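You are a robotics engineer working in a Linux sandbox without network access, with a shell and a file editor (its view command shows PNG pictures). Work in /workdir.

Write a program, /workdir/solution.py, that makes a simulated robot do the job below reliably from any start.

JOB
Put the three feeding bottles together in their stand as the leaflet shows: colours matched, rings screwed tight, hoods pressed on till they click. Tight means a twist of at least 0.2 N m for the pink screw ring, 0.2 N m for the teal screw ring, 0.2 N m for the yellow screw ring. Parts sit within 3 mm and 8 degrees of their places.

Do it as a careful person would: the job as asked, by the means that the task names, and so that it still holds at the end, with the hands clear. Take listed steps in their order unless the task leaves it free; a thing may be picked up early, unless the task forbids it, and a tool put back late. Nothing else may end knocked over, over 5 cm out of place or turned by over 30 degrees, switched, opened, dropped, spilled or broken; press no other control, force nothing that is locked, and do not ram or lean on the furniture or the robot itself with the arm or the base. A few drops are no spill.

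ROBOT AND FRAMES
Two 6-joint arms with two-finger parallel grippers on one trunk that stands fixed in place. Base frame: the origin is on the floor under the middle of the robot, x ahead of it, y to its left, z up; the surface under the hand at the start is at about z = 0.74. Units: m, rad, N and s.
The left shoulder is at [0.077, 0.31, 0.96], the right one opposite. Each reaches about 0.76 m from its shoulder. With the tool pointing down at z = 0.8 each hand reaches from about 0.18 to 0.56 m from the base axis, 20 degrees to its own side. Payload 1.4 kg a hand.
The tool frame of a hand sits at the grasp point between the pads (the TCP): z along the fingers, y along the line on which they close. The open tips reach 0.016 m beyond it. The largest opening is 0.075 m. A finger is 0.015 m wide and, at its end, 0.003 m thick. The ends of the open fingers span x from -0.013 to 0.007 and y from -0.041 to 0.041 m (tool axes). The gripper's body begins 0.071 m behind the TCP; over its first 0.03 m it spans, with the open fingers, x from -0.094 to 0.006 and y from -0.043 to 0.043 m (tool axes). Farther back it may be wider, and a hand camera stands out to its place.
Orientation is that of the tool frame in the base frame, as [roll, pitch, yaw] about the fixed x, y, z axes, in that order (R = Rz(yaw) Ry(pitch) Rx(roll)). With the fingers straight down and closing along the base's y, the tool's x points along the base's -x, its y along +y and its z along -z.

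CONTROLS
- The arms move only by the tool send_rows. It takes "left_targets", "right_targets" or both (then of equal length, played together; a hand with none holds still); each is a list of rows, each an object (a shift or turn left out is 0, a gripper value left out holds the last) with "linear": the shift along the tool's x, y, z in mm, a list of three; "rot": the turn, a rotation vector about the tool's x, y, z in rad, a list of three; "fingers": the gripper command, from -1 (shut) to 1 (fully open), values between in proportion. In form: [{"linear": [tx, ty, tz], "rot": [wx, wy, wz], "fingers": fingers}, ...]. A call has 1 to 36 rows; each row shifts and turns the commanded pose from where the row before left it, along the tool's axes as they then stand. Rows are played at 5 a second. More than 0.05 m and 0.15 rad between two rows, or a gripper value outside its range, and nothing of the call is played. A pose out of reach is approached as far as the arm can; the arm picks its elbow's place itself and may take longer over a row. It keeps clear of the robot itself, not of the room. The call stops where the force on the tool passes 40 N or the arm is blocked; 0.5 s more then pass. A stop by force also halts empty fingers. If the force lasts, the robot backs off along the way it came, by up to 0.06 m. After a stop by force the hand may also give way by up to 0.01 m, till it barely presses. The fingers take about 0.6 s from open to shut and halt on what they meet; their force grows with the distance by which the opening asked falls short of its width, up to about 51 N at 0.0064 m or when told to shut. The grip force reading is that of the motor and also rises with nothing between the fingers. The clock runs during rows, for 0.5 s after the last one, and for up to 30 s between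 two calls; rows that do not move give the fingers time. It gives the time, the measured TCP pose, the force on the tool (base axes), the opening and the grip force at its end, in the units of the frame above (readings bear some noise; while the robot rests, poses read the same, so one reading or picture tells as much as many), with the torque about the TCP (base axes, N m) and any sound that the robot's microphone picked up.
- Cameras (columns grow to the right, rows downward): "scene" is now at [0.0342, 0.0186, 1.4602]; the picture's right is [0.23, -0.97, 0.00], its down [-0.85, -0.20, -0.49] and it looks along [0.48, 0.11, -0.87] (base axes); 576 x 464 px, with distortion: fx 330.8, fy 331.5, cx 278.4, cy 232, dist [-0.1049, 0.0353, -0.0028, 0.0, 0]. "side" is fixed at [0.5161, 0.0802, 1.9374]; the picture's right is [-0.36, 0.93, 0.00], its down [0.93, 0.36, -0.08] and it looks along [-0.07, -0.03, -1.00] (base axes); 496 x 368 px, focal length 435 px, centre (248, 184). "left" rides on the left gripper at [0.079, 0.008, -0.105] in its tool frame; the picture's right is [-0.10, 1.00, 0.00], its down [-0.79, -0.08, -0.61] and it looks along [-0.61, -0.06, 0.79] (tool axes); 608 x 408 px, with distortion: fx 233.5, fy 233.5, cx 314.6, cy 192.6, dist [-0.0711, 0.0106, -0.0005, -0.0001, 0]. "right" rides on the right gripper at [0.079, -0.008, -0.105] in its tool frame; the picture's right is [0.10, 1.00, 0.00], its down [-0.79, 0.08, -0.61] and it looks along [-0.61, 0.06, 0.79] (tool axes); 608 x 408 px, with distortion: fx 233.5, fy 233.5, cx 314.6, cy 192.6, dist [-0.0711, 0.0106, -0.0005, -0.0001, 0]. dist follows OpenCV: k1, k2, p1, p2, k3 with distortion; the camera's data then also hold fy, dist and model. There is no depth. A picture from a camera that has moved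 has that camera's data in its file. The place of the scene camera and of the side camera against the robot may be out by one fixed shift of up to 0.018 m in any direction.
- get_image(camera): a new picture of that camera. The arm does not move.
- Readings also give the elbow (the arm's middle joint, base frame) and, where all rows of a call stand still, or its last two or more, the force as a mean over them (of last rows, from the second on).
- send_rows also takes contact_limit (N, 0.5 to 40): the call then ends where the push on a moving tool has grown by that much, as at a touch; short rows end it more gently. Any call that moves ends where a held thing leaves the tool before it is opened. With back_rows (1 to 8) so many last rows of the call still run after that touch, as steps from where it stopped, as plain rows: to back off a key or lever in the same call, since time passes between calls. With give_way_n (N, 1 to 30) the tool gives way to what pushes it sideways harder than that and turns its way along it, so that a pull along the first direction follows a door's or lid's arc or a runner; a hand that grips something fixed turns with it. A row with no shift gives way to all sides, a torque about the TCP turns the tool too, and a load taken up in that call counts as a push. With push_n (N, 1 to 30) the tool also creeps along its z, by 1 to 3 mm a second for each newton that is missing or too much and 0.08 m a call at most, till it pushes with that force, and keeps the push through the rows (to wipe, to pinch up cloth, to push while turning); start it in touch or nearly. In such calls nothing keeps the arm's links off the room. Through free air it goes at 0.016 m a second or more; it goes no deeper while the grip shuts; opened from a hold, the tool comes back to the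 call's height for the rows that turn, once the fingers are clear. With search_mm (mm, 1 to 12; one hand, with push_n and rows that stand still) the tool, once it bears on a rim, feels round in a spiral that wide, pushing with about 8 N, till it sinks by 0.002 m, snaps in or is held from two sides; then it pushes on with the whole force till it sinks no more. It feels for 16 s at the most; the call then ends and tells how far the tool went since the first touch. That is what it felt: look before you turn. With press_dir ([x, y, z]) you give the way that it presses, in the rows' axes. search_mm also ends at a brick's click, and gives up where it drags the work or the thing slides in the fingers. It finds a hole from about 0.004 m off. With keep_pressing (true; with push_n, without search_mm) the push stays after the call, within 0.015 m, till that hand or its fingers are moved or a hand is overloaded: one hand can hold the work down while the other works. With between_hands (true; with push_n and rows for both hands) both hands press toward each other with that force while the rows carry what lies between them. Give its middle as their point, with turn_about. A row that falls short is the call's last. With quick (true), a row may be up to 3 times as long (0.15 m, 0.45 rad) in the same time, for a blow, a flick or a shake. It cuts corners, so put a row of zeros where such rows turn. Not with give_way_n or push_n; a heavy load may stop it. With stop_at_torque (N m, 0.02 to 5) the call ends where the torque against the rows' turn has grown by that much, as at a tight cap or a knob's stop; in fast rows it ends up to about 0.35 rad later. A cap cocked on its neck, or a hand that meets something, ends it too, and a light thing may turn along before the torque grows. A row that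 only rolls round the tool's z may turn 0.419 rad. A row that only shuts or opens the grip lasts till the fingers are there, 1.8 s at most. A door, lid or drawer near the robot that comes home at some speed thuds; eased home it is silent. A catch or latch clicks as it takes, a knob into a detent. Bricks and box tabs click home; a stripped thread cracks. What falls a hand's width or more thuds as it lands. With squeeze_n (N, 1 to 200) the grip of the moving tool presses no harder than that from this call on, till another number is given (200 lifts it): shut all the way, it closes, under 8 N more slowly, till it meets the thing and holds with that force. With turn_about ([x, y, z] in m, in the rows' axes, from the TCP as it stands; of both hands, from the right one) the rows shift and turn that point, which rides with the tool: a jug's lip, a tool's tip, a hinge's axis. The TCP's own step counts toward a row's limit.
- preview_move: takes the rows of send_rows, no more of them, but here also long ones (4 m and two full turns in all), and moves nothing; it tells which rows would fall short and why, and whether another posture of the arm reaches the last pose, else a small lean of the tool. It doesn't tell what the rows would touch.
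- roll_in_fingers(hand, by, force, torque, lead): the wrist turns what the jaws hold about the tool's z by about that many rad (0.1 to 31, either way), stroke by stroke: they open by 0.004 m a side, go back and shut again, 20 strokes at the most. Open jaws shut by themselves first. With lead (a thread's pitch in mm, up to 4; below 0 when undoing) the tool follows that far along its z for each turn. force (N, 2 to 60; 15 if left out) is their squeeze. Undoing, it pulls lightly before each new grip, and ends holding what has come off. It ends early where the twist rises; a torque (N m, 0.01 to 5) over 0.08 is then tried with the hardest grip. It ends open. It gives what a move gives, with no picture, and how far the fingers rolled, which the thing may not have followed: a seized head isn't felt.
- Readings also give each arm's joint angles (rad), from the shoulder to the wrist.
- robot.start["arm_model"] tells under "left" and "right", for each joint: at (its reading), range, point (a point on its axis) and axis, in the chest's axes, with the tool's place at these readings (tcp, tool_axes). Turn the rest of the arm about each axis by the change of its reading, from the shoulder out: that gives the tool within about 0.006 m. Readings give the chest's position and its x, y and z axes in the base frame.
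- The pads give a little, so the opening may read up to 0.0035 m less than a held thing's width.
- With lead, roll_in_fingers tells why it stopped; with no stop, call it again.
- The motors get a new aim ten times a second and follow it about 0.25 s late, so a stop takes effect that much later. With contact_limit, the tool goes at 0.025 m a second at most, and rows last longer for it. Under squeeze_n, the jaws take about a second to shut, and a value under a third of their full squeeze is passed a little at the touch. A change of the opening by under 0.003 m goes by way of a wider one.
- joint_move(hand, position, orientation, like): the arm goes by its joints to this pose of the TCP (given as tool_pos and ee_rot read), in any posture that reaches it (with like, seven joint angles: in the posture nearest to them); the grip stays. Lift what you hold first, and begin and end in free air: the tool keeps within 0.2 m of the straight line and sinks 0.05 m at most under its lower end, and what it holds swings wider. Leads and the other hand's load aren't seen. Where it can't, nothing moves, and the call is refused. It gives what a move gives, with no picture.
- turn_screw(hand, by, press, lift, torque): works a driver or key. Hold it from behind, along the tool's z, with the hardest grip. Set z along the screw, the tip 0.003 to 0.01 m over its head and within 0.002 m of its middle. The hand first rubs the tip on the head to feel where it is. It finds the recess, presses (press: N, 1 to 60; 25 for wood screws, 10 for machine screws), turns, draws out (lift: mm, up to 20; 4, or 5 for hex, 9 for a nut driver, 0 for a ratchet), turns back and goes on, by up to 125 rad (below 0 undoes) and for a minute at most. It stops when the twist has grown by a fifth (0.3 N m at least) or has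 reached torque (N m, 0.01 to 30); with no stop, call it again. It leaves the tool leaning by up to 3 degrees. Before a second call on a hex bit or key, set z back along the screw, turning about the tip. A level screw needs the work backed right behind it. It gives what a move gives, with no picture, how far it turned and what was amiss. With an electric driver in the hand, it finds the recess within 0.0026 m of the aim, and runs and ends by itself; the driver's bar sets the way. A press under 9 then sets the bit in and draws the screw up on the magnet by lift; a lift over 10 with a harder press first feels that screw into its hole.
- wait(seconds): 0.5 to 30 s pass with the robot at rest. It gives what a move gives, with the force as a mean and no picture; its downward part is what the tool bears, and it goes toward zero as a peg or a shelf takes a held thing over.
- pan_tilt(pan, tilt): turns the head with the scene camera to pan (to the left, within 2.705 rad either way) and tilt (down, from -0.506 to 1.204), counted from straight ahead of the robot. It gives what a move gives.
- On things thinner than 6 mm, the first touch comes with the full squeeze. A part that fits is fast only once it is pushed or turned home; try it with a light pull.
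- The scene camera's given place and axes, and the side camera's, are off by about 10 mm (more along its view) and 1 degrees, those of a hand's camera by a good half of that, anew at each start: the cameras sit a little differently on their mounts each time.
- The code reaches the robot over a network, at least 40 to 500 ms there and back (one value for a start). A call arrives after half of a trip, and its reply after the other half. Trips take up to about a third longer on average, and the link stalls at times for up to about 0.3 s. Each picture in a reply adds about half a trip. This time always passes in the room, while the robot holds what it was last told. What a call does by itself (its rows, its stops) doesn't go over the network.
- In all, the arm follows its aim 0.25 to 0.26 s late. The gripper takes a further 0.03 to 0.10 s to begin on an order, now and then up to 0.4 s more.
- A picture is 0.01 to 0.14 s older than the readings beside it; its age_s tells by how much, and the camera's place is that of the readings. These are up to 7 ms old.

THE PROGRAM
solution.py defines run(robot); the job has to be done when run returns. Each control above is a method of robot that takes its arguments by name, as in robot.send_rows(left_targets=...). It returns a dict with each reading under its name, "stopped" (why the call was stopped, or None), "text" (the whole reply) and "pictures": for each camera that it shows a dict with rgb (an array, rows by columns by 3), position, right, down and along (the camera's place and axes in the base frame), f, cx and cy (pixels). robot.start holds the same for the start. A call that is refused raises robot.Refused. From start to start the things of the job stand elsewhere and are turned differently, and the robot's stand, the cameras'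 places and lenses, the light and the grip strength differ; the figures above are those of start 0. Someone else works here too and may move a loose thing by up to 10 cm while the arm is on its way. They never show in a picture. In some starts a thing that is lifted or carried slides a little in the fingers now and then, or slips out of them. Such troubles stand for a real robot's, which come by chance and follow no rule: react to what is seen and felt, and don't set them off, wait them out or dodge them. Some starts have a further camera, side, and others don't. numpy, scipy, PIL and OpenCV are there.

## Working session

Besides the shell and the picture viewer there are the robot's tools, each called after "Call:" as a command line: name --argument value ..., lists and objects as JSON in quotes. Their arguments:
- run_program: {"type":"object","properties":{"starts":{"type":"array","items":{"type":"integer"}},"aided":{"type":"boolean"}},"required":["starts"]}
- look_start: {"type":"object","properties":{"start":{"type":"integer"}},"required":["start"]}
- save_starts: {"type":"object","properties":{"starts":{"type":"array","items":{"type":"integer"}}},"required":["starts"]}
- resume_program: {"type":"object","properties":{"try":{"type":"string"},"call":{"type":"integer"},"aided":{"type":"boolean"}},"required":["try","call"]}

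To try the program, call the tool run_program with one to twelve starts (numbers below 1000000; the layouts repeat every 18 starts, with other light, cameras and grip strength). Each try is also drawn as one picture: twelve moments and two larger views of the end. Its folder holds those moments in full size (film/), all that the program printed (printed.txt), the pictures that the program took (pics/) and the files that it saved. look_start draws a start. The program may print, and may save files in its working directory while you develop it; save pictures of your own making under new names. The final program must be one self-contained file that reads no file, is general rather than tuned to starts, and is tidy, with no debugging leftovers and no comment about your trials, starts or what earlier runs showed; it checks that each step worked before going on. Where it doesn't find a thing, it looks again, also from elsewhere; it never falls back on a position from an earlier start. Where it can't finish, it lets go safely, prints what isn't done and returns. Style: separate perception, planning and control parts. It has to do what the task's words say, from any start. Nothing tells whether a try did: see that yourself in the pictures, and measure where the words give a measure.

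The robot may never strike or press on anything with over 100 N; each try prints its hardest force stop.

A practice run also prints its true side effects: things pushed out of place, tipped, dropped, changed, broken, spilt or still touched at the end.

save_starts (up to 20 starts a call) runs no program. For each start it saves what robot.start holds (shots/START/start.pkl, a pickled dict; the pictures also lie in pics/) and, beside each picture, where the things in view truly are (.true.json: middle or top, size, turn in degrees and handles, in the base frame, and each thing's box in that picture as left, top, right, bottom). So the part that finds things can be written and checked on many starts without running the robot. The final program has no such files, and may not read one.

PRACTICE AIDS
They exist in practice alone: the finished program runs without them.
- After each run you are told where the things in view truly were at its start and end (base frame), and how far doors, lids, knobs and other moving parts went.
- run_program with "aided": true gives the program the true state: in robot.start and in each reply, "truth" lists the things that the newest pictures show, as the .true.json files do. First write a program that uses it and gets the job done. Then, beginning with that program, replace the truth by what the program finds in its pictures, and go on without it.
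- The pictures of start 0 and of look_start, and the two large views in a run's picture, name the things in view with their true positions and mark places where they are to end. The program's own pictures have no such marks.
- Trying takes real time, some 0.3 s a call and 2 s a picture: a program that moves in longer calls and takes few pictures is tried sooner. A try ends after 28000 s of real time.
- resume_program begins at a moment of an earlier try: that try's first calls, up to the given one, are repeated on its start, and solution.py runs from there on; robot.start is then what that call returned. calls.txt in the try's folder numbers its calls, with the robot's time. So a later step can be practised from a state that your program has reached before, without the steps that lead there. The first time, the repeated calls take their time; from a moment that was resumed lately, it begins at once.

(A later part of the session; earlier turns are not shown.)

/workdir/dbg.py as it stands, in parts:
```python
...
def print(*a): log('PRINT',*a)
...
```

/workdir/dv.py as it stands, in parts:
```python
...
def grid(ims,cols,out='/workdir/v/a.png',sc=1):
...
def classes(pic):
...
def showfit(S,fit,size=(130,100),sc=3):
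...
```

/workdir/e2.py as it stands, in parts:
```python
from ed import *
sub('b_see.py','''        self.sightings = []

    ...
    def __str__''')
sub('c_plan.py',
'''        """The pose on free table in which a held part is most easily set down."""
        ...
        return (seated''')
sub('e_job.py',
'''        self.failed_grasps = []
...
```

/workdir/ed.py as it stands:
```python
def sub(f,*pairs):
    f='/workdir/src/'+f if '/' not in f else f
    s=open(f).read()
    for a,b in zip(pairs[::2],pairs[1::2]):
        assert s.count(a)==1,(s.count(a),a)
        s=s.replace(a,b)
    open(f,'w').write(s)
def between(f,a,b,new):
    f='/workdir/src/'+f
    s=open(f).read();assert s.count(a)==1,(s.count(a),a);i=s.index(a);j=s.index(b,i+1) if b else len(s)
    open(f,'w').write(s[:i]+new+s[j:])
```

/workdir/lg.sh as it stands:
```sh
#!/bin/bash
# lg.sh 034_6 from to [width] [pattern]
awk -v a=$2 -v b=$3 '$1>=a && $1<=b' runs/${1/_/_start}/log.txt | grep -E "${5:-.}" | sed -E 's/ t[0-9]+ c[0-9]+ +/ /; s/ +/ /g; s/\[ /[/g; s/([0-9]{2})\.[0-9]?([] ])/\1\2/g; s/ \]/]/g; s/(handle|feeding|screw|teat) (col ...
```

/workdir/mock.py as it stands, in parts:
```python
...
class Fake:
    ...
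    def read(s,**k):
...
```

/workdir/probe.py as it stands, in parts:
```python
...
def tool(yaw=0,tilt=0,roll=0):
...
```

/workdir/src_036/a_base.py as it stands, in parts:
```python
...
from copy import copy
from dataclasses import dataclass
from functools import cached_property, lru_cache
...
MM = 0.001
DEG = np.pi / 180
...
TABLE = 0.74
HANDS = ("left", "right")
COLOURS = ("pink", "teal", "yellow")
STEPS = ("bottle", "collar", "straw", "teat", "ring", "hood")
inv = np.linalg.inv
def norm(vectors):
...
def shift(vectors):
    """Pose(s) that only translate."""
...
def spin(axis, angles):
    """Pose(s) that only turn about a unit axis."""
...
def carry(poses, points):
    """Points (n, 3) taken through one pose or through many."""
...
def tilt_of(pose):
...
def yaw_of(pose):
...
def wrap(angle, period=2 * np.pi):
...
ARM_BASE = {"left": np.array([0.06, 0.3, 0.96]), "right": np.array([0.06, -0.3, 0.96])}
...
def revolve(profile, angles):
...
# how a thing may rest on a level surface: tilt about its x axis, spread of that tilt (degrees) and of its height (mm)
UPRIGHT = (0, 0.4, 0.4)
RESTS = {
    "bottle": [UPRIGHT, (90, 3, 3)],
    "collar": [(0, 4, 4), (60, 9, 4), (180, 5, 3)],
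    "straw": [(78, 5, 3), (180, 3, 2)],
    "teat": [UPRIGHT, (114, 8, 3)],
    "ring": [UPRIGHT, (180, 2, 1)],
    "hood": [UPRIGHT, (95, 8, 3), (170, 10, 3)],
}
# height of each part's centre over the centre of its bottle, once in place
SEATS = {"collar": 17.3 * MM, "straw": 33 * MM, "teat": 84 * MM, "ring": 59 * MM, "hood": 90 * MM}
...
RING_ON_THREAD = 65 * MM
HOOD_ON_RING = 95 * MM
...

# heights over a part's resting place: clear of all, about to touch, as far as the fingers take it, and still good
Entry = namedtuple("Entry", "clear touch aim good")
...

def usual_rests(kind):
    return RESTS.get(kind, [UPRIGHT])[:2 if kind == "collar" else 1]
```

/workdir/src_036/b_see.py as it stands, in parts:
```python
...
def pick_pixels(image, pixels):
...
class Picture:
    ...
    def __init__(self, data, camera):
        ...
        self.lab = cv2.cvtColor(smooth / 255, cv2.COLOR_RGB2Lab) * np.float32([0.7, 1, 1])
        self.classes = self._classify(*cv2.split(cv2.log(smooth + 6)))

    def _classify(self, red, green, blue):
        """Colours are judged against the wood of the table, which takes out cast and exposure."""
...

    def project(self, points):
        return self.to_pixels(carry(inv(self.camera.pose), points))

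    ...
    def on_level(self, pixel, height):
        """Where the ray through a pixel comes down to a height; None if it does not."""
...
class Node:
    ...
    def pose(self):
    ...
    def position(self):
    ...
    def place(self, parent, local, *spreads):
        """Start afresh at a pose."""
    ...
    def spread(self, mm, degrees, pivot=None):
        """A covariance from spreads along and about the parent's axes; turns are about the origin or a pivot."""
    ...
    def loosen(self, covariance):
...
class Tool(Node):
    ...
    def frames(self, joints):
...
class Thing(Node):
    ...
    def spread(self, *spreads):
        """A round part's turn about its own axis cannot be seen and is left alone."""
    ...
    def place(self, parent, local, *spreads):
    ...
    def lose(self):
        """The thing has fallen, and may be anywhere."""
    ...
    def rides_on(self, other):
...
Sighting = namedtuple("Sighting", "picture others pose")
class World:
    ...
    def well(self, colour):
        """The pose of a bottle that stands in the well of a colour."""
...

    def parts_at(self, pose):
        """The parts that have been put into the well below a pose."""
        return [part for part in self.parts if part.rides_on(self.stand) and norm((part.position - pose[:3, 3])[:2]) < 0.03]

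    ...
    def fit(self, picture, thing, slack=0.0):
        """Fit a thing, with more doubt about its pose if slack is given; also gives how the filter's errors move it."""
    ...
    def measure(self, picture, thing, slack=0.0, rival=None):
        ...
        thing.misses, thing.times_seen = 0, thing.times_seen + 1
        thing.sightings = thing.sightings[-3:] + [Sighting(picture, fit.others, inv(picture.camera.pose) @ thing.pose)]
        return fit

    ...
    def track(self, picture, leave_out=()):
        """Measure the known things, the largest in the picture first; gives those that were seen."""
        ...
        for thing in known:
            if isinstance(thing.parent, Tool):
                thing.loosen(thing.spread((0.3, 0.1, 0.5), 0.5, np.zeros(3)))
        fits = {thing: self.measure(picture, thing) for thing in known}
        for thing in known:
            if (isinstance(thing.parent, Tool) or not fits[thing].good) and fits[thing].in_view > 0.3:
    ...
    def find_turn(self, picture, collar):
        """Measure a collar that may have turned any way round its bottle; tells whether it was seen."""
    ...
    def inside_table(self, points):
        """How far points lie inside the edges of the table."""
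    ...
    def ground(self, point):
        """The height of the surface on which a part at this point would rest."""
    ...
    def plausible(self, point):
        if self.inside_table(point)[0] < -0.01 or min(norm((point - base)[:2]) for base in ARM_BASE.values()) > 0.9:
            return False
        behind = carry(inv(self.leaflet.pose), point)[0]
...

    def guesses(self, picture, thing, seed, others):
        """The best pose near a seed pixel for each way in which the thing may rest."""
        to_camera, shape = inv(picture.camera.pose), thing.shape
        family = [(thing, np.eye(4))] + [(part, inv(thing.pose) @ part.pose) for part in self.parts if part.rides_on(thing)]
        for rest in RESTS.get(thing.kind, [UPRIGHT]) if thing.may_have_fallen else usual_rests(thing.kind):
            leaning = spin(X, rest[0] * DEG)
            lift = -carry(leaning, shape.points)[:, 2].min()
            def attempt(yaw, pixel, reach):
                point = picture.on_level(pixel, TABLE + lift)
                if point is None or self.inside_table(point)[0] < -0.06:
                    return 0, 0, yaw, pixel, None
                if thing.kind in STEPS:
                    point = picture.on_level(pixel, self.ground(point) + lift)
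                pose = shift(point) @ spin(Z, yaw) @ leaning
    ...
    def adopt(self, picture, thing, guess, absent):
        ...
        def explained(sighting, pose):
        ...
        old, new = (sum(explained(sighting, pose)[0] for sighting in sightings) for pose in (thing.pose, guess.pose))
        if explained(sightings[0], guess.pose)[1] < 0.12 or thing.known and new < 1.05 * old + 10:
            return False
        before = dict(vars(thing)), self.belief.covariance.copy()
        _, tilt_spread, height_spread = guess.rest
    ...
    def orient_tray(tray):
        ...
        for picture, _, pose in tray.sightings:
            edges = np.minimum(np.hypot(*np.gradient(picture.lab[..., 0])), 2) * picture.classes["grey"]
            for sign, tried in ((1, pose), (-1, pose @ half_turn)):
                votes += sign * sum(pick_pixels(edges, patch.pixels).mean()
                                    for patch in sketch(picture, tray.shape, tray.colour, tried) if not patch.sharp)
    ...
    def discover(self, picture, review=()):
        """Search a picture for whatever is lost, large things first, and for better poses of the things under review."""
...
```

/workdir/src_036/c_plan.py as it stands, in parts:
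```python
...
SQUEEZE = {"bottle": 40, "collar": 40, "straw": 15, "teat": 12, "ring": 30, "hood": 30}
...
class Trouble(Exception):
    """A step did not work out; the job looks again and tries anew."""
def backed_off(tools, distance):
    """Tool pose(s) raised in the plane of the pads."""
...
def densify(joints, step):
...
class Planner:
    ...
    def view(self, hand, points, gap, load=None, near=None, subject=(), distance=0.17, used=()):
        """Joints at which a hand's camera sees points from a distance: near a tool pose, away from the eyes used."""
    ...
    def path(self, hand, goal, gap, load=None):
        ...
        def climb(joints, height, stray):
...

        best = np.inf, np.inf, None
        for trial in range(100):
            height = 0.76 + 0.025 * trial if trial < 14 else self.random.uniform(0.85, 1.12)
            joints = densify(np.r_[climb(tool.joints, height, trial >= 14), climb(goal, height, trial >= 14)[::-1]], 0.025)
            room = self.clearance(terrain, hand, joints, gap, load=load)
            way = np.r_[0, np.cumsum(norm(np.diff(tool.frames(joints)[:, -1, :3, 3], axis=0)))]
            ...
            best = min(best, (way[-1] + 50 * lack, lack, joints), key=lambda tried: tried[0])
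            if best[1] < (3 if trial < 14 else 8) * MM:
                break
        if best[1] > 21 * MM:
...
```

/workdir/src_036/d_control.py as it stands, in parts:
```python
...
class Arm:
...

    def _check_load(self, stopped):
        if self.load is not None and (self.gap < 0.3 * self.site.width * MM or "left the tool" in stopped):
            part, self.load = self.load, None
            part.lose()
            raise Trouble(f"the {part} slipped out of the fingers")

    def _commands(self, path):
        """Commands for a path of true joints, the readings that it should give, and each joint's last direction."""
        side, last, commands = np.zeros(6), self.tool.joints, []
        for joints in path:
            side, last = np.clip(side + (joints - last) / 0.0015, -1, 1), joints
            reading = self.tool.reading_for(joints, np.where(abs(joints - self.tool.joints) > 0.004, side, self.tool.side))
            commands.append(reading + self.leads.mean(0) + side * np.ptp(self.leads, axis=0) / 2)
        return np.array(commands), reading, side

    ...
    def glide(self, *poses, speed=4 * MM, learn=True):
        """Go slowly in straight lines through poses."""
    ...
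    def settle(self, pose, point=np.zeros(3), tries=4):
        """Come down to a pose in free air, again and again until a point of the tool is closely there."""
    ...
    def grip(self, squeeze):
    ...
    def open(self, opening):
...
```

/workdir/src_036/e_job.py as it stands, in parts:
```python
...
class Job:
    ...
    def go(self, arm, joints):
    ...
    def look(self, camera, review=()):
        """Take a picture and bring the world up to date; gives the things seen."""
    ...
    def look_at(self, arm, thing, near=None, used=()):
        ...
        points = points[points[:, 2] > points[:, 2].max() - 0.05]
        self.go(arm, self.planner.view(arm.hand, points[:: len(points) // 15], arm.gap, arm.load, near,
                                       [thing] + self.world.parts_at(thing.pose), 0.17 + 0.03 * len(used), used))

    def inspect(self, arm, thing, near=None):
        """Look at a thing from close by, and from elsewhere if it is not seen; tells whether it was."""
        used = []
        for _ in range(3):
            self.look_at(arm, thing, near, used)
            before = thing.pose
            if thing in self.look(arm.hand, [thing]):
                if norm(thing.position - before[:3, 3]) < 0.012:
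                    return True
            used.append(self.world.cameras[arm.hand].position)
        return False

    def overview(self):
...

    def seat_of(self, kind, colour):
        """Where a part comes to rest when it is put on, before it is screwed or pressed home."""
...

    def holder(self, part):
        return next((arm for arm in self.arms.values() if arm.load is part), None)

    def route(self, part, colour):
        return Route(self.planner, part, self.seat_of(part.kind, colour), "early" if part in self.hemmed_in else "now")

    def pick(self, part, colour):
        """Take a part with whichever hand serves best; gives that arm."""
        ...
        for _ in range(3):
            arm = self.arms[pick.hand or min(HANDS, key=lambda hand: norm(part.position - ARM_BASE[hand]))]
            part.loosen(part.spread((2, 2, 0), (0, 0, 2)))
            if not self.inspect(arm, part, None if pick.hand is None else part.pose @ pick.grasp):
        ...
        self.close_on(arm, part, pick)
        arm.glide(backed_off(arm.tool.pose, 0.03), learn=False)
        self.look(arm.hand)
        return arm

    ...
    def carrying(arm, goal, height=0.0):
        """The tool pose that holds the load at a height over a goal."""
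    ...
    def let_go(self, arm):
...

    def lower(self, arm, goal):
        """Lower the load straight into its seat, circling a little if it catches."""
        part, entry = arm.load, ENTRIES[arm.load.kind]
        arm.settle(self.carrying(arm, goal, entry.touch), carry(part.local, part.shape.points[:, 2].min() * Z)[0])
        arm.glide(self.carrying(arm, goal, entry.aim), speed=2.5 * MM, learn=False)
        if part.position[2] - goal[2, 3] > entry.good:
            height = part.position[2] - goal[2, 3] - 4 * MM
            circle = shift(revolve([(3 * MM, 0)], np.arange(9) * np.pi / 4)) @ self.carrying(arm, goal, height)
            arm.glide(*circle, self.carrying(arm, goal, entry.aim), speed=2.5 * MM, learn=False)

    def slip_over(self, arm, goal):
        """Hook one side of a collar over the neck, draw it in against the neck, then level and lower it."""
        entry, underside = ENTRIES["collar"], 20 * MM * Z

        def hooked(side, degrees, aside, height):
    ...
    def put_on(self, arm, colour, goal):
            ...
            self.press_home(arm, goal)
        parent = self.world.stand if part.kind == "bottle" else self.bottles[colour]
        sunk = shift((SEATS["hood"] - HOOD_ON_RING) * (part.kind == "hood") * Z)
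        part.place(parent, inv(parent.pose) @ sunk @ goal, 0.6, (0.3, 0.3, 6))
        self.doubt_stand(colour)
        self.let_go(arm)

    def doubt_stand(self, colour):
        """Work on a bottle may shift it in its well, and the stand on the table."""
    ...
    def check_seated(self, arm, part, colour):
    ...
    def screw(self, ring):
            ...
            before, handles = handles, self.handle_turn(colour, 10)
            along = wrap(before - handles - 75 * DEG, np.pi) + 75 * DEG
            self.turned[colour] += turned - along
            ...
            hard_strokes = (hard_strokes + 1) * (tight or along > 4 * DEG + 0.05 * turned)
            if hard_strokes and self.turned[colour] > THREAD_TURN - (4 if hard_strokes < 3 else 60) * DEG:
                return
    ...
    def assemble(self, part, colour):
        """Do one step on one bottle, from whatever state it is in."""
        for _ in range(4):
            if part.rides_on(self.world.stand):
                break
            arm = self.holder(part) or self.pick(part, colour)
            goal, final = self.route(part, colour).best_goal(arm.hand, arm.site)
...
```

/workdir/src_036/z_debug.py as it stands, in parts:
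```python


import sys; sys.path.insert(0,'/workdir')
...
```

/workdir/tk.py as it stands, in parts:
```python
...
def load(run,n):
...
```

```bash
cd /workdir && cat > e1.py <<'E'
from ed import *
sub('a_base.py','from dataclasses import dataclass','from dataclasses import dataclass, replace',
'''    "teat": [UPRIGHT, (114, 8, 3)],
    "ring": [UPRIGHT, (180, 2, 1)],
    "hood": [UPRIGHT, (95, 8, 3), (170, 10, 3)],
}''','''    "teat": [UPRIGHT, PROPPED, (114, 8, 3)],
    "ring": [UPRIGHT, PROPPED, (180, 6, 2)],
    "hood": [UPRIGHT, PROPPED, (95, 8, 3), (170, 10, 3)],
}''',
'UPRIGHT = (0, 0.4, 0.4)\n','UPRIGHT, PROPPED, PERCHED = (0, 0.4, 0.4), (20, 10, 3), (0, 12, 6)\n')
between('a_base.py',"# heights over a part's resting place",'def usual_rests','''# heights over a part's resting place: clear of all, about to touch, as far as the fingers take it, and still good;
# and how far aside it is tried again if it catches
Entry = namedtuple("Entry", "clear touch aim good aside")
ENTRIES = {kind: Entry(*np.array(lengths) * MM) for kind, lengths in {
    "bottle": (40, 29, -3, 11, 3.2), "collar": (45, 27, 2, 14, 0), "straw": (84, 30, 14, 24, 5),
    "teat": (28, 15, 1, 7, 2.5), "ring": (60, 17, 0, 5, 2.2), "hood": (48, 9, -1, 3, 2.5)}.items()}


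''')
sub('b_see.py','''    def project(self, points):
        return self.to_pixels''','''    def extract(self, colours):
        """A light copy that holds nothing but some of the colour classes."""
        extract = copy(self)
        extract.rgb = extract.lab = None
        extract.classes = {colour: self.classes[colour] for colour in colours}
        return extract

    def project(self, points):
        return self.to_pixels''',
'''        self.classes = self._classify(*cv2.split(cv2.log(smooth + 6)))
''','''        self.classes = self._classify(*cv2.split(cv2.log(smooth + 6)))
        self.classes["grey edge"] = np.minimum(np.hypot(*np.gradient(self.lab[..., 0])), 2) * self.classes["grey"]
''',
'''        thing.sightings = thing.sightings[-3:] + [Sighting(picture, fit.others, inv(picture.camera.pose) @ thing.pose)]
''','''        if thing.parent is None:
            colours = [piece.colour or thing.colour for piece in thing.shape.pieces] + ["grey edge"] * (thing in self.trays)
            sighting = Sighting(picture.extract(colours), fit.others, inv(picture.camera.pose) @ thing.pose)
            thing.sightings = thing.sightings[-3:] + [sighting]
''',
'''            edges = np.minimum(np.hypot(*np.gradient(picture.lab[..., 0])), 2) * picture.classes["grey"]
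''','',
'pick_pixels(edges, patch.pixels).mean()','pick_pixels(picture.classes["grey edge"], patch.pixels).mean()',
'''        if isinstance(thing.parent, Tool):
            return thing.spread((4, 1, 5), (6, 12, 6), np.zeros(3))
''','''        if isinstance(thing.parent, Tool):
            across = 0.25 if thing.kind in ("bottle", "ring", "hood") else 1
            return thing.spread((4, across, 5), (6 * across, 12, 6 * across), np.zeros(3))
''',
'''    def parts_at(self, pose):
''','''    def seat(self, kind, colour):
        """Where a part comes to rest when it is put on, before it is screwed or pressed home."""
        if kind == "bottle":
            return self.well(colour)
        bottle = self.part("bottle", colour)
        below = bottle.pose if bottle.parent is self.stand else self.well(colour)
        height = {"ring": RING_ON_THREAD, "hood": HOOD_ON_RING}.get(kind, SEATS[kind])
        return shift(below[:3, 3] + height * Z) @ spin(Z, yaw_of(self.stand.pose))

    def parts_at(self, pose):
''',
'''        if self.inside_table(point)[0] < -0.01 or min(norm((point - base)[:2]) for base in ARM_BASE.values()) > 0.9:
''','''        if self.inside_table(point)[0] < 0 or min(norm((point - base)[:2]) for base in ARM_BASE.values()) > 0.88:
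''',
'''    def guesses(self, picture, thing, seed, others):
''','''    def rests(self, picture, thing, seed):
        """The ways in which a thing seen near a pixel may rest, each with its height if that is not on the ground."""
        if not thing.may_have_fallen or thing.kind not in STEPS:
            return [(rest, None) for rest in usual_rests(thing.kind)]
        ways = [(rest, None) for rest in RESTS[thing.kind]]
        for seat in (self.seat(thing.kind, colour) for colour in COLOURS):
            point = picture.on_level(seed, seat[2, 3])
            if point is not None and norm(point - seat[:3, 3]) < 0.05 and (thing.kind == "bottle" or self.parts_at(seat)):
                ways.append((PERCHED, seat[2, 3] + 4 * MM))
        return ways

    def guesses(self, picture, thing, seed, others):
''',
'''        for rest in RESTS.get(thing.kind, [UPRIGHT]) if thing.may_have_fallen else usual_rests(thing.kind):
''','''        for rest, perch in self.rests(picture, thing, seed):
''',
'''                point = picture.on_level(pixel, TABLE + lift)
''','''                point = picture.on_level(pixel, perch or TABLE + lift)
''',
'''                if thing.kind in STEPS:
                    point = picture.on_level''','''                if thing.kind in STEPS and not perch:
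                    point = picture.on_level''',
'''        if explained(sightings[0], guess.pose)[1] < 0.12 or thing.known and new < 1.05 * old + 10:
            return False
''','''        taken = any(norm(part.position - guess.pose[:3, 3]) < 0.022 for part in self.parts
                    if part.known and part.parent is None and not part.lost and part is not thing and thing.kind in STEPS)
        if taken or explained(sightings[0], guess.pose)[1] < 0.12 or thing.known and new < 1.05 * old + 10:
            return False
''')
sub('c_plan.py','''        best = np.inf, np.inf, None
        for trial in range(100):
            height = 0.76 + 0.025 * trial if trial < 14 else self.random.uniform(0.85, 1.12)
            joints = densify(np.r_[climb(tool.joints, height, trial >= 14), climb(goal, height, trial >= 14)[::-1]], 0.025)
''','''        # a load is carried low, so that it does not fall far if it slips
        heights = np.arange(min(tool.position[2], tool.frames(goal)[-1, 2, 3], 1.0), 1.13, 0.025)
        trials = sorted(product(heights, range(8)), key=lambda trial: trial[0] + (0.012 if load else 0.3) * trial[1])
        best = np.inf, np.inf, None
        for count, (height, variant) in enumerate(trials):
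            joints = densify(np.r_[climb(tool.joints, height, variant > 0), climb(goal, height, variant > 0)[::-1]], 0.025)
''','''            if best[1] < (3 if trial < 14 else 8) * MM:
''','''            if best[1] < np.interp(count, (10, 30), (3, 8)) * MM:
''')
between('d_control.py','    def _check_load(','    def _commands(','''    def _check_load(self, stopped):
        """If the grip gave way, shut it anew: the load is either gone, or held too badly to be put on."""
        if self.load is None or self.gap > 0.3 * self.site.width * MM and "left the tool" not in stopped:
            return
        part, self.load = self.load, None
        self.grip(SQUEEZE[part.kind])
        if self.gap < MM:
            part.lose()
            raise Trouble(f"the {part} slipped out of the fingers")
        self.load, self.site = part, replace(self.site, width=self.gap / MM, seat_tilt=-1)
        part.loosen(part.spread(4, 12, np.zeros(3)))
        raise Trouble(f"the {part} slid in the fingers")

''')
between('e_job.py','    def seat_of(','    def holder(','')
import re
s=open('src/e_job.py').read().replace('self.seat_of(','self.world.seat(');open('src/e_job.py','w').write(s)
between('e_job.py','    def lower(','    def slip_over(','''    def lower(self, arm, goal):
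        """Lower the load straight into its seat; where it catches on a rim, lift it and try a little to each side."""
        part, entry = arm.load, ENTRIES[arm.load.kind]
        foot = carry(part.local, part.shape.points[:, 2].min() * Z)[0]
        inward = np.arctan2(*(ARM_BASE[arm.hand] - goal[:3, 3])[1::-1])
        for aside in np.r_[[0 * Z], revolve([(entry.aside, 0)], inward + np.array([0, 90, 270, 180]) * DEG)]:
            if aside.any():
                arm.glide(shift(8 * MM * Z) @ arm.tool.pose, self.carrying(arm, shift(aside) @ goal, entry.touch + 6 * MM), learn=False)
            arm.settle(self.carrying(arm, shift(aside) @ goal, entry.touch), foot)
            arm.glide(self.carrying(arm, shift(aside) @ goal, entry.aim), speed=2.5 * MM, learn=False)
            if part.position[2] - goal[2, 3] < entry.good:
                return

''')
sub('e_job.py','''        self.go(arm, self.planner.view(arm.hand, points[:: len(points) // 15], arm.gap, arm.load, near,
                                       [thing] + self.world.parts_at(thing.pose), 0.17 + 0.03 * len(used), used))
''','''        subject = [thing] + self.world.parts_at(thing.pose) * (thing.kind != "collar")
        self.go(arm, self.planner.view(arm.hand, points[:: len(points) // 15], arm.gap, arm.load, near, subject,
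                                       0.17 + 0.03 * len(used), used))
''',
'''        arm.glide(backed_off(arm.tool.pose, 0.03), learn=False)
        self.look(arm.hand)
''','''        arm.glide(backed_off(arm.tool.pose, ENTRIES[part.kind].clear if self.world.parts_at(before) else 0.03), learn=False)
        self.look(arm.hand)
''',
'''        used = []
        for _ in range(3):
            picture = self.link.picture(arm.hand)
            self.world.track(picture, leave_out=[collar])
            if self.world.find_turn(picture, collar):
                break
            used.append(picture.camera.position)
            self.look_at(arm, collar, arm.tool.pose, used[1:])
''','''        used = []
        for _ in range(4):
            if used:
                self.look_at(arm, collar, arm.tool.pose, used[1:])
            picture = self.link.picture(arm.hand)
            self.world.track(picture, leave_out=[collar])
            if self.world.find_turn(picture, collar):
                break
            used.append(picture.camera.position)
''',
'along = wrap(before - handles - 75 * DEG, np.pi) + 75 * DEG','along = wrap(before - handles - 45 * DEG, np.pi) + 45 * DEG',
'(4 if hard_strokes < 3 else 60) * DEG:','(4, 4, 60, 200, 200)[hard_strokes - 1] * DEG:',
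'''        for _ in range(4):
            if part.rides_on(self.world.stand):
                break
''','''        seat = self.world.seat(part.kind, colour)
        if part.parent is None and part.kind != "hood" and norm(part.position - seat[:3, 3]) < 8 * MM:
            self.attach(part, colour, seat)
            self.check_seated(self.nearer_arm(part), part, colour)
        for _ in range(4):
            if part.rides_on(self.world.stand):
                break
''',
'''        parent = self.world.stand if part.kind == "bottle" else self.bottles[colour]
        sunk = shift((SEATS["hood"] - HOOD_ON_RING) * (part.kind == "hood") * Z)
        part.place(parent, inv(parent.pose) @ sunk @ goal, 0.6, (0.3, 0.3, 6))
        self.doubt_stand(colour)
        self.let_go(arm)
''','''            goal = shift((SEATS["hood"] - HOOD_ON_RING) * Z) @ goal
        self.attach(part, colour, goal)
        self.let_go(arm)

    def attach(self, part, colour, pose):
        """Take it that a part sits in its place, and moves with its bottle from now on."""
        parent = self.world.stand if part.kind == "bottle" else self.bottles[colour]
        part.place(parent, inv(parent.pose) @ pose, 0.6, (0.3, 0.3, 6))
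        self.doubt_stand(colour)
''',
'''            arm = self.arms[pick.hand or min(HANDS, key=lambda hand: norm(part.position - ARM_BASE[hand]))]
''','''            arm = self.arms.get(pick.hand) or self.nearer_arm(part)
''',
'''    def holder(self, part):
''','''    def nearer_arm(self, thing):
        return self.arms[min(HANDS, key=lambda hand: norm(thing.position - ARM_BASE[hand]))]

    def holder(self, part):
''')
E
python3 e1.py && python3 build.py && grep -n "seat_of" *.py | grep -v "^sol" | cut -c1-80; cat mock.py; cat build.py
```

```text
e1.py:121:between('e_job.py','    def seat_of(','    def holder(','')
e1.py:123:s=open('src/e_job.py').read().replace('self.seat_of(','self.world.seat
t33.py:5:    c=p.colour if p.colour in COLOURS else 'teal';print(p,'%.1f'%Route(
t33.py:6:print(Route(j.planner,p,j.seat_of(p.kind,c),'early').best_pick().cost,t
# runs the job on an ideal kinematic robot without pictures: catches crashes and planning dead ends
import os,build,sol as S,time,sys,pickle
from dv import *
from sol import *
import tk
C0=tk.job('035_14',tk.calls('035_14','st')[0]).world.cameras
class Fake:
    class Refused(Exception): pass
    def __init__(s):
        s.T={h:link_frames(PARKED[h])[-1] for h in HANDS};s.gap={h:.075 for h in HANDS};s.start=s.read();s.n=0
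    def read(s,**k):
        r=dict(stopped=None,heard='snap',clock=0)
        for h in HANDS: r.update({h+'_tool_pos':s.T[h][:3,3]+ARM_BASE[h],h+'_ee_rot':Rotation.from_matrix(s.T[h][:3,:3]).as_euler('xyz'),h+'_finger_gap':s.gap[h],h+'_force':[0,0,0],h+'_joint angles':[0]*7})
        return r
    def joint_move(s,**k): return s.read()
def send(a,C,fingers=None,**k):
    R=a.link.robot;C=np.array(C);assert np.isfinite(C).all();R.n+=1
    over=np.maximum(C-JOINT_HIGH,JOINT_LOW-C).max()
    if over>0.004: out.append('clip%d'%(over*1000))
    a.command=np.clip(C[-1],JOINT_LOW,JOINT_HIGH);q=a.tool.reading
    for c in np.clip(C,JOINT_LOW,JOINT_HIGH): q=np.clip(q,c-Arm.LEADS[1],c-Arm.LEADS[0])
    R.T[a.hand]=link_frames(q)[-1]
    if fingers is not None: R.gap[a.hand]=(fingers+1)/2*.075 if fingers>-1 else R.w
    a.heard='snap';a.link.call('joint_move')
    return 'torque' if 'stop_at_torque' in k and J.turned[R.c]>490*DEG else None
Arm.send=send;S.yielding0=yielding
o_push=Arm.push
Arm.push=lambda a,P,F,x,**k:o_push(a,P,0*np.array(F),x,**k)
def w(name,f):
    o=getattr(Job,name);setattr(Job,name,lambda s,*a,**k:(f(s,*a),o(s,*a,**k))[1])
w('close_on',lambda s,arm,p,k:(setattr(s.link.robot,'w',k.site.width*MM),out.append(arm.hand[0].upper()+('(%d)'%SITES[p.kind].index(k.site) if k.site.cost>=2 else ''))))
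w('grip_to_turn',lambda s,p,*a:(setattr(s.link.robot,'w',.056),setattr(s.link.robot,'c',p.colour)))
o_g=Job.grip_to_turn
def g(s,p,a,pr):
    r=o_g(s,p,a,pr);out.append('.' if pr!=FIRM_PRESS else 'N%d%s%d'%(r[2].press,'-+'[int(r[2].side@s.world.stand.pose[:3,1]>0)],r[2].angle/DEG));return r
Job.grip_to_turn=g
w('prepare',lambda s,k,c:out.append('|'+k[:2]+' ' if len(c)==3 else ' '))
Job.survey=lambda s:None;Job.look=lambda s,*a:set(s.world.things);Link.picture=lambda s,c:s.world.cameras[c].picture
World.track=lambda s,*a,**k:set(s.things);World.seen_askew=lambda *a:(True,None);World.find_turn=lambda *a:True
S.print=lambda *a:out.append(' <%s> '%a[0])
o_p=Planner.path
def path(s,*a):
    try:
        q=o_p(s,*a);room=s.clearance(Terrain(s.world),a[0],q,a[2],load=a[3])
        if room.min()<min(room[0],room[-1],.012)-.002: out.append('[room %d %d %d]'%(room[0]*1000,room.min()*1000,room[-1]*1000))
        return q
    except Trouble: pickle.dump((s.world.tools[a[0]].joints,a[:3]),open('v/path.pkl','wb'));print('path',(s.world.tools[a[0]].joints/DEG).round(),(a[1]/DEG).round(),s.world.tools[a[0]].position,s.world.tools[a[0]].frames(a[1])[-1,:3,3],s.clearance(Terrain(s.world),a[0],np.array([s.world.tools[a[0]].joints,a[1]]),a[2],load=a[3]));raise
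Planner.path=path
for s in map(int,sys.argv[1:]):
    W=pickle.load(open(f'v/W{s}.pkl','rb'));out=[];t0=time.time()
    for t in W.things: t.tried_grasps=[];t.misses=0;t.times_seen=3
    for h in C0: W.cameras[h].picture=C0[h].picture
    S.World=lambda:W;J=Job(Fake());S.World=World;J.planner.random=np.random.default_rng();J.TRIES=3
    for i,p in enumerate(W.parts[:3*STEPS.index(os.environ.get('FROM','bottle'))]):
        c=COLOURS[i%3];J.done.add((p.kind,c));p.place(*((W.stand,inv(W.stand.pose)@W.well(c)) if i<3 else (J.bottles[c],shift(SEATS[p.kind]*Z))),1,1);J.bring_forward=lambda p:0
    J.work();J.finish();print(s,'%.0fs'%(time.time()-t0),J.link.robot.n,''.join(out).replace('All three bottles are put together.','ok'))
import glob,sys
src=''.join(open(f).read() for f in sorted(glob.glob('/workdir/src/[a-y]_*.py')))
open('/workdir/sol.py','w').write(src)
if len(sys.argv)>1:
    open('/workdir/solution.py','w').write(src+(open('/workdir/src/z_debug.py').read() if sys.argv[1]=='dev' else ''))
```

```bash
cd /workdir && python3 build.py && diff <(cat src_036/e_job.py) src/e_job.py | head -150; python3 -c "import sol"; ls /tmp/bash_jobs.$UID | tail -2; ps aux --sort=-%mem | head -4 | cut -c1-150
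```

```text
46,47c46,48
<         self.go(arm, self.planner.view(arm.hand, points[:: len(points) // 15], arm.gap, arm.load, near,
<                                        [thing] + self.world.parts_at(thing.pose), 0.17 + 0.03 * len(used), used))
---
>         subject = [thing] + self.world.parts_at(thing.pose) * (thing.kind != "collar")
>         self.go(arm, self.planner.view(arm.hand, points[:: len(points) // 15], arm.gap, arm.load, near, subject,
>                                        0.17 + 0.03 * len(used), used))
114,120c115,116
<     def seat_of(self, kind, colour):
<         """Where a part comes to rest when it is put on, before it is screwed or pressed home."""
<         if kind == "bottle":
<             return self.world.well(colour)
<         height = {"ring": RING_ON_THREAD, "hood": HOOD_ON_RING}.get(kind, SEATS[kind])
<         bottle = self.bottles[colour].pose if self.bottles[colour].parent is self.world.stand else self.world.well(colour)
<         return shift(bottle[:3, 3] + height * Z) @ spin(Z, yaw_of(self.world.stand.pose))
---
>     def nearer_arm(self, thing):
>         return self.arms[min(HANDS, key=lambda hand: norm(thing.position - ARM_BASE[hand]))]
126c122
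<         return Route(self.planner, part, self.seat_of(part.kind, colour), "early" if part in self.hemmed_in else "now")
---
>         return Route(self.planner, part, self.world.seat(part.kind, colour), "early" if part in self.hemmed_in else "now")
132c128
<             arm = self.arms[pick.hand or min(HANDS, key=lambda hand: norm(part.position - ARM_BASE[hand]))]
---
>             arm = self.arms.get(pick.hand) or self.nearer_arm(part)
152c148
<         arm.glide(backed_off(arm.tool.pose, 0.03), learn=False)
---
>         arm.glide(backed_off(arm.tool.pose, ENTRIES[part.kind].clear if self.world.parts_at(before) else 0.03), learn=False)
198c194
<         """Lower the load straight into its seat, circling a little if it catches."""
---
>         """Lower the load straight into its seat; where it catches on a rim, lift it and try a little to each side."""
200,205c196,204
<         arm.settle(self.carrying(arm, goal, entry.touch), carry(part.local, part.shape.points[:, 2].min() * Z)[0])
<         arm.glide(self.carrying(arm, goal, entry.aim), speed=2.5 * MM, learn=False)
<         if part.position[2] - goal[2, 3] > entry.good:
<             height = part.position[2] - goal[2, 3] - 4 * MM
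<             circle = shift(revolve([(3 * MM, 0)], np.arange(9) * np.pi / 4)) @ self.carrying(arm, goal, height)
<             arm.glide(*circle, self.carrying(arm, goal, entry.aim), speed=2.5 * MM, learn=False)
---
>         foot = carry(part.local, part.shape.points[:, 2].min() * Z)[0]
>         inward = np.arctan2(*(ARM_BASE[arm.hand] - goal[:3, 3])[1::-1])
>         for aside in np.r_[[0 * Z], revolve([(entry.aside, 0)], inward + np.array([0, 90, 270, 180]) * DEG)]:
>             if aside.any():
>                 arm.glide(shift(8 * MM * Z) @ arm.tool.pose, self.carrying(arm, shift(aside) @ goal, entry.touch + 6 * MM), learn=False)
>             arm.settle(self.carrying(arm, shift(aside) @ goal, entry.touch), foot)
>             arm.glide(self.carrying(arm, shift(aside) @ goal, entry.aim), speed=2.5 * MM, learn=False)
>             if part.position[2] - goal[2, 3] < entry.good:
>                 return
226c225
<         turn = inv(self.seat_of(part.kind, colour)) @ goal
---
>         turn = inv(self.world.seat(part.kind, colour)) @ goal
228c227
<         moved, goal = goal[:3, 3], self.seat_of(part.kind, colour) @ turn
---
>         moved, goal = goal[:3, 3], self.world.seat(part.kind, colour) @ turn
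237a237,242
>             goal = shift((SEATS["hood"] - HOOD_ON_RING) * Z) @ goal
>         self.attach(part, colour, goal)
>         self.let_go(arm)
> 
>     def attach(self, part, colour, pose):
>         """Take it that a part sits in its place, and moves with its bottle from now on."""
239,240c244
<         sunk = shift((SEATS["hood"] - HOOD_ON_RING) * (part.kind == "hood") * Z)
<         part.place(parent, inv(parent.pose) @ sunk @ goal, 0.6, (0.3, 0.3, 6))
---
>         part.place(parent, inv(parent.pose) @ pose, 0.6, (0.3, 0.3, 6))
242d245
<         self.let_go(arm)
348c351,353
<         for _ in range(3):
---
>         for _ in range(4):
>             if used:
>                 self.look_at(arm, collar, arm.tool.pose, used[1:])
354d358
<             self.look_at(arm, collar, arm.tool.pose, used[1:])
366c370
<             along = wrap(before - handles - 75 * DEG, np.pi) + 75 * DEG
---
>             along = wrap(before - handles - 45 * DEG, np.pi) + 45 * DEG
371c375
<             if hard_strokes and self.turned[colour] > THREAD_TURN - (4 if hard_strokes < 3 else 60) * DEG:
---
>             if hard_strokes and self.turned[colour] > THREAD_TURN - (4, 4, 60, 200, 200)[hard_strokes - 1] * DEG:
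389a394,397
>         seat = self.world.seat(part.kind, colour)
>         if part.parent is None and part.kind != "hood" and norm(part.position - seat[:3, 3]) < 8 * MM:
>             self.attach(part, colour, seat)
>             self.check_seated(self.nearer_arm(part), part, colour)
455c463
<         later = Route(self.planner, part, self.seat_of(part.kind, colour), "later").best_pick().cost
---
>         later = Route(self.planner, part, self.world.seat(part.kind, colour), "later").best_pick().cost
a8fed10ee786
USER       PID %CPU %MEM    VSZ   RSS TTY      STAT START   TIME COMMAND
root         1  0.6  0.3  66544 14024 ?        S<Ll 11:07   3:18 /process_api --firecracker-init --addr 0.0.0.0:2024 --max-ws-buffer-size 32768 --bloc
agent    21818  0.0  0.1   7112  4236 ?        R    19:24   0:00 ps aux --sort=-%mem
```

```bash
cd /workdir && ./lg.sh 036_38 755 800 170 | head -50; cat dv.py
```

```text
755 settle 1 [-0.4 0.6 0.3] F [-0.3 0.3 1.3] 
756 settle 1 [0.3 0.3 -0.] F [-0.2 -0.5 0.4] 
757 grip 0.0543 [-0.3 0.1 0.7]
758 glide [1.6 -0.6 1.7] F [0.1 -0.7 -0.2] ring [325 151 781] y49 t0 true [321 151 783] y-121 t0 gap 0.0543
759 look left 6 d [-0.1 -0.2 0.] bad HELD [-2. 0. 10] [-5.9 0. -57]
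761 look left 15 d [-0.3 1.2 0.3] bad white_teat(0.9 0.63 0.8 1) HELD [-1.2 0.1 12] [-5.9 -0. -57]
761 put [462 300 873] tilt 5 bottle [462 300 808] y0 t0 true [459 300 808] y-128 t0
762 MOVED ring [480 312 965] t9 [460 297 880] t17 hover go travel
762 ! {'stopped in row 5 (left hand)': 'the held thing left the tool; the commanded pose is now the measured one'}
762 PRINT The ring of the pink bottle: the pink ring slipped out of the fingers
762 FIND ['pink ring']
765 look scene 14 d bad white_teat(0.9 0.58 0.4 0)
768 look right 11 d [-0.6 -0. -0.7] bad
768 found ring [706 652 749] y0 t180 true [460 297 880] y-85 t17
770 look right 10 d [0. 0.4 0.1] bad white_teat(0.9 0.58 0.4 1) pink_ring(1.0 0.00 0.0 0)
770 found ring [646 519 749] y0 t0 true [460 297 880] y-85 t17
772 look right 9 d [-0.4 -0.4 -0.] bad
774 look right 2 d [0.1 -0.2 0.2] bad
776 look right 2 d [0.1 0.2 -0.] bad
778 look right 11 d [-0.2 0.1 -0.4] bad
778 found ring [729 807 749] y0 t0 true [460 297 880] y-85 t17
781 look left 12 d [-0.6 0.5 -1.2] bad white_teat(0.9 0.58 0.4 0)
781 found ring [748 529 749] y0 t0 true [460 297 880] y-85 t17
783 look left 12 d [0.3 -0.3 0.5] bad white_teat(0.9 0.39 0.4 0) pink_ring(0.9 0.00 0.3 0)
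783 found ring [671 484 749] y0 t180 true [460 297 880] y-85 t17
785 look left 2 d [-0.2 -0. -0.2] bad white_teat(0.9 0.51 0.5 3) pink_ring(1.0 0.00 0.0 0)
787 look left 1 d [-0. 0.2 0.1] bad
789 look left 1 d [0.1 -0. 0.] bad
791 look left 4 d [-0.7 -0.1 -0.5] bad pink_ring(1.0 0.00 0.0 0)
791 TASK ring [671 484 749] y0 t180 true [460 297 880] y-85 t17 -> pink
793 look left 0 d [0. 0. 0.] bad pink_ring(1.0 0.00 0.0 0)
795 look left 1 d [-0. -0. -0.] bad pink_ring(1.0 0.00 0.0 0)
797 look left 1 d [0.2 -0.8 -0.3] bad pink_ring(1.0 0.00 0.0 0)
797 PRINT The ring of the pink bottle: the pink ring is not where it was
797 FIND ['pink ring']
799 look scene 15 d bad white_teat(0.9 0.62 0.4 0) pink_ring(1.0 0.00 0.0 0)
import pickle,glob,cv2,numpy as np
from tr import truth
np.set_printoptions(precision=4,suppress=True,linewidth=170)
def replies(run):
    d=glob.glob(f'/workdir/runs/{run}')[0];L=pickle.load(open(d+'/log.pkl','rb'));last=L[0][2];out=[]
    F=sorted(f for f in glob.glob(d+'/pics/*.png') if '/000_' not in f);k=0
    for n,a,o in L[1:]:
        if 'left_tool_pos' in o: last=o
        for c,p in o['pictures'].items():
            if 'rgb' not in p: assert c in F[k];p['rgb']=cv2.imread(F[k])[...,::-1].copy();k+=1
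            out.append((c,p,last,o.get('truth')))
    return out
def grid(ims,cols,out='/workdir/v/a.png',sc=1):
    ims=[cv2.resize(i,None,fx=sc,fy=sc,interpolation=cv2.INTER_AREA if sc<1 else cv2.INTER_CUBIC) for i in ims]
    H=max(i.shape[0] for i in ims);W=max(i.shape[1] for i in ims)
    g=np.zeros(((len(ims)+cols-1)//cols*H,cols*W,3),np.uint8)
    for k,i in enumerate(ims): g[k//cols*H:k//cols*H+i.shape[0],k%cols*W:k%cols*W+i.shape[1]]=i
    cv2.imwrite(out,g[...,::-1])
def overlay(S,W,pic,seen=None,sc=2,grip=True):
    im=cv2.resize(pic.rgb,None,fx=sc,fy=sc,interpolation=cv2.INTER_CUBIC);tc=np.linalg.inv(pic.camera.pose)
    for t in W.things+(list(W.grippers.values()) if grip else []):
        if not t.known: continue
        P=S.sketch(pic,t.shape,t.colour,tc@t.pose)
        for c in {p.colour for p in P}:
            m=np.zeros(im.shape[:2],np.uint8)
            for p in P:
                if p.colour==c: cv2.fillConvexPoly(m,(((p.pixels+.5)*sc-.5)*16).astype(np.int32),1,shift=4)
            im[(m-cv2.erode(m,cv2.getStructuringElement(cv2.MORPH_CROSS,(3,3))))>0]=(0,0,255) if seen is None or t in seen else (255,0,0)
    return im
def classes(pic):
    C=dict(pink=(255,0,150),teal=(0,220,120),yellow=(255,230,0),blue=(0,60,255),white=(255,255,255),grey=(90,90,90),wood=(70,30,0))
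    return np.clip(sum(pic.classes[k][...,None]*np.float32(v) for k,v in C.items())-pic.classes['dark'][...,None]*np.float32([60,60,0]),0,255).astype(np.uint8)
def showfit(S,fit,size=(130,100),sc=3):
    pic=fit.picture;u=pic.to_pixels((fit.start@S.small_move(fit.delta))[:3,3]);o=u-(np.array(size)-1)/2
    im=cv2.resize(cv2.getRectSubPix(pic.rgb,size,tuple(map(float,u))),None,fx=sc,fy=sc,interpolation=cv2.INTER_CUBIC)
    for c,P,px,n in fit._outline():
        e=fit._edges(c,px,n,np.ones(len(px))*1.5)
        for p,d,k in zip(px,n,e):
            cv2.circle(im,tuple((((p-o+.5)*sc-.5)).round().astype(int).tolist()),1,(0,0,255) if np.isnan(k) else (0,160,0) if abs(k)<1 else (255,0,0),-1)
            if abs(k)>=1: cv2.circle(im,tuple((((p+k*d-o+.5)*sc-.5)).round().astype(int).tolist()),1,(0,0,0),-1)
    cv2.putText(im,'%.2f %.2f %.2f %.0f'%(fit.in_view,fit.support,fit.fill,fit.surprise),(2,12),0,.42,(0,0,0),3);cv2.putText(im,'%.2f %.2f %.2f %.0f'%(fit.in_view,fit.support,fit.fill,fit.surprise),(2,12),0,.42,(255,255,255),1)
    return im
```

```bash
cd /workdir && cat > t42.py <<'E'
from tk import *
import time
for n in [c for c in calls('036_38') if 763<c<800]:
    W,p,T=load('036_38',n);r=W.part('ring','pink');r.lose();t0=time.time()
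    W.track(p);f=W.discover(p)
    print(n,'%.1fs'%(time.time()-t0),[(str(t),(t.position*1000).round(),round(tilt_of(t.pose)/DEG)) for t in f])
E
python3 t42.py
```

```text
765 1.2s [('pink ring', array([465., 299., 877.]), 6)]
768 0.9s [('pink ring', array([692., 630., 759.]), 19)]
770 1.1s [('pink ring', array([465., 299., 879.]), 16)]
772 0.7s []
774 0.2s []
776 0.2s []
778 0.7s [('pink ring', array([700., 752., 759.]), 21)]
781 1.0s [('pink ring', array([723., 511., 759.]), 22)]
783 1.1s [('pink ring', array([465., 299., 879.]), 16)]
785 1.0s [('pink ring', array([463., 298., 881.]), 17)]
787 0.5s []
789 0.2s []
791 0.7s [('pink ring', array([464., 297., 878.]), 16)]
793 0.1s []
795 0.2s []
797 0.2s []
799 1.2s [('pink ring', array([465., 299., 877.]), 7)]
```

```bash
cd /workdir && cat > t42.py <<'E'
from tk import *
import time
W,p,T=load('036_38',765);r=W.part('ring','pink');r.lose();W.track(p);W.discover(p);P=r.pose;C=W.belief.covariance[r.slot,r.slot].copy();ims=[]
for n in [768,770,778,781,783]:
    W,p,T=load('036_38',n);r=W.part('ring','pink');r.place(None,P,0,0);r.loosen(C);r.times_seen=1;t0=time.time()
    s=W.track(p);f=W.discover(p,[r])
    print(n,r in s,r in f,(r.position*1000).round(),round(tilt_of(r.pose)/DEG));ims.append(showfit(S,W.fit(p,r)[0]))
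grid(ims,3)
E
python3 t42.py
```

```text
768 True False [464. 298. 880.] 6
770 True False [464. 298. 880.] 15
778 False False [465. 299. 877.] 6
781 True False [463. 298. 880.] 14
783 True False [464. 298. 880.] 16
```

View /workdir/v/a.png

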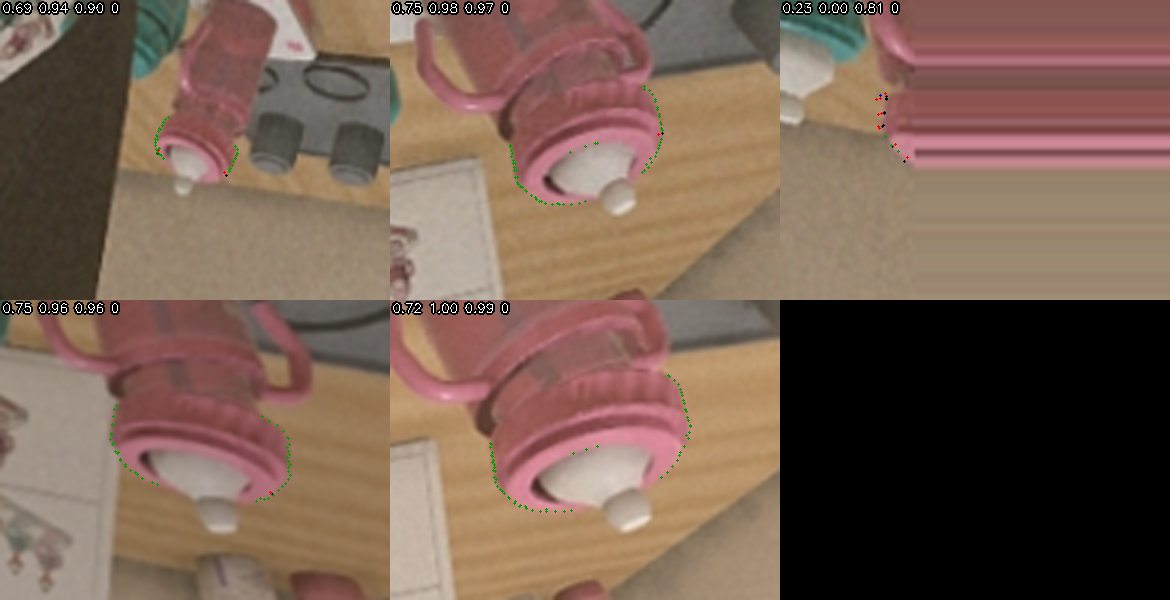

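```bash
cd /workdir && python3 - <<'E'
from ed import *
sub('e_job.py','''        seat = self.world.seat(part.kind, colour)
        if part.parent is None and part.kind != "hood" and norm(part.position - seat[:3, 3]) < 8 * MM:
            self.attach(part, colour, seat)
            self.check_seated(self.nearer_arm(part), part, colour)
''','''        seat = self.world.seat(part.kind, colour)
        fell_in = part.may_have_fallen and norm(part.position - seat[:3, 3]) < 5 * MM and tilt_of(part.pose) < 8 * DEG
        if fell_in and part.kind != "hood" and not self.holder(part):
            self.attach(part, colour, shift(seat[:3, 3]) @ spin(Z, yaw_of(part.pose)))
            self.check_seated(self.nearer_arm(part), part, colour)
''','''        part.place(parent, inv(parent.pose) @ pose, 0.6, (0.3, 0.3, 6))
''','''        part.place(parent, inv(parent.pose) @ pose, 0.6, (0.3, 0.3, 6))
        part.may_have_fallen = False
''')
E
python3 build.py dev; cat par2.sh; bash par2.sh mock.py "15 7" "8 1"; echo '{"tries":4,"calls":1300,"resume":[["036_start38",762]]}' > cfg.json; ls STOP 2>/dev/null
```

```text
export OPENBLAS_NUM_THREADS=1; python3 build.py; (python3 -u $1 $2 > v/1.txt 2>&1 & sleep 1; python3 -u $1 $3 >v/2.txt 2>&1; wait); cat v/1.txt v/2.txt | cut -c1-400
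Traceback (most recent call last):
  File "/workdir/mock.py", line 56, in <module>
    J.work();J.finish();print(s,'%.0fs'%(time.time()-t0),J.link.robot.n,''.join(out).replace('All three bottles are put together.','ok'))
    ~~~~~~^^
  File "/workdir/sol.py", line 2339, in work
    self.assemble(part, colour)
    ~~~~~~~~~~~~~^^^^^^^^^^^^^^
  File "/workdir/sol.py", line 2236, in assemble
    fell_in = part.may_have_fallen and norm(part.position - seat[:3, 3]) < 5 * MM and tilt_of(part.pose) < 8 * DEG
              ^^^^^^^^^^^^^^^^^^^^
AttributeError: 'Thing' object has no attribute 'may_have_fallen'
Traceback (most recent call last):
  File "/workdir/mock.py", line 56, in <module>
    J.work();J.finish();print(s,'%.0fs'%(time.time()-t0),J.link.robot.n,''.join(out).replace('All three bottles are put together.','ok'))
    ~~~~~~^^
  File "/workdir/sol.py", line 2339, in work
    self.assemble(part, colour)
    ~~~~~~~~~~~~~^^^^^^^^^^^^^^
  File "/workdir/sol.py", line 2236, in assemble
    fell_in = part.may_have_fallen and norm(part.position - seat[:3, 3]) < 5 * MM and tilt_of(part.pose) < 8 * DEG
              ^^^^^^^^^^^^^^^^^^^^
AttributeError: 'Thing' object has no attribute 'may_have_fallen'
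```

```bash
cd /workdir && sed -i 's/t.tried_grasps=\[\];t.misses=0/t.tried_grasps=[];t.may_have_fallen=False;t.misses=0/' mock.py && bash par2.sh mock.py "15 7" "8 1"
```

```text
15 91s 385 |bo L L L|co L L L(5)|st R(1) L R|te L R R(1)L|ri L...N26-43 R...N22-42 RL...N26-43|ho L R L <ok> 
7 46s 346 |bo L L L|co L L(11)  <The collar of the yellow bottle: no way to take the yellow collar>   <The collar of the yellow bottle: no way to take the yellow collar>   <The collar of the yellow bottle: no way to take the yellow collar>  L R(1) L L L(1)......N11-42 RL.....[room 6 3 13]N14-52N14-18 RL R(1)L <Not done: collar of the yellow bottle, straw of the yellow bottle, teat of the yellow bo
8 84s 341 L|bo L L L|co L L  <The collar of the teal bottle: no way to take the teal collar>   <The collar of the teal bottle: no way to take the teal collar>   <The collar of the teal bottle: no way to take the teal collar>  R R(2)L L R R......N12-42 RL...[room 6 3 13].N18-42 L RL <Not done: collar of the teal bottle, straw of the teal bottle, teat of the teal bottle, ring of the teal bottle, hoo
1 64s 412 |bo L L L|co L L L(24)L(8)|st R R RL|te L R R(1)L|ri L...N22-43 L....N17-42 L...N24-43|ho L RL R <ok> 
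```

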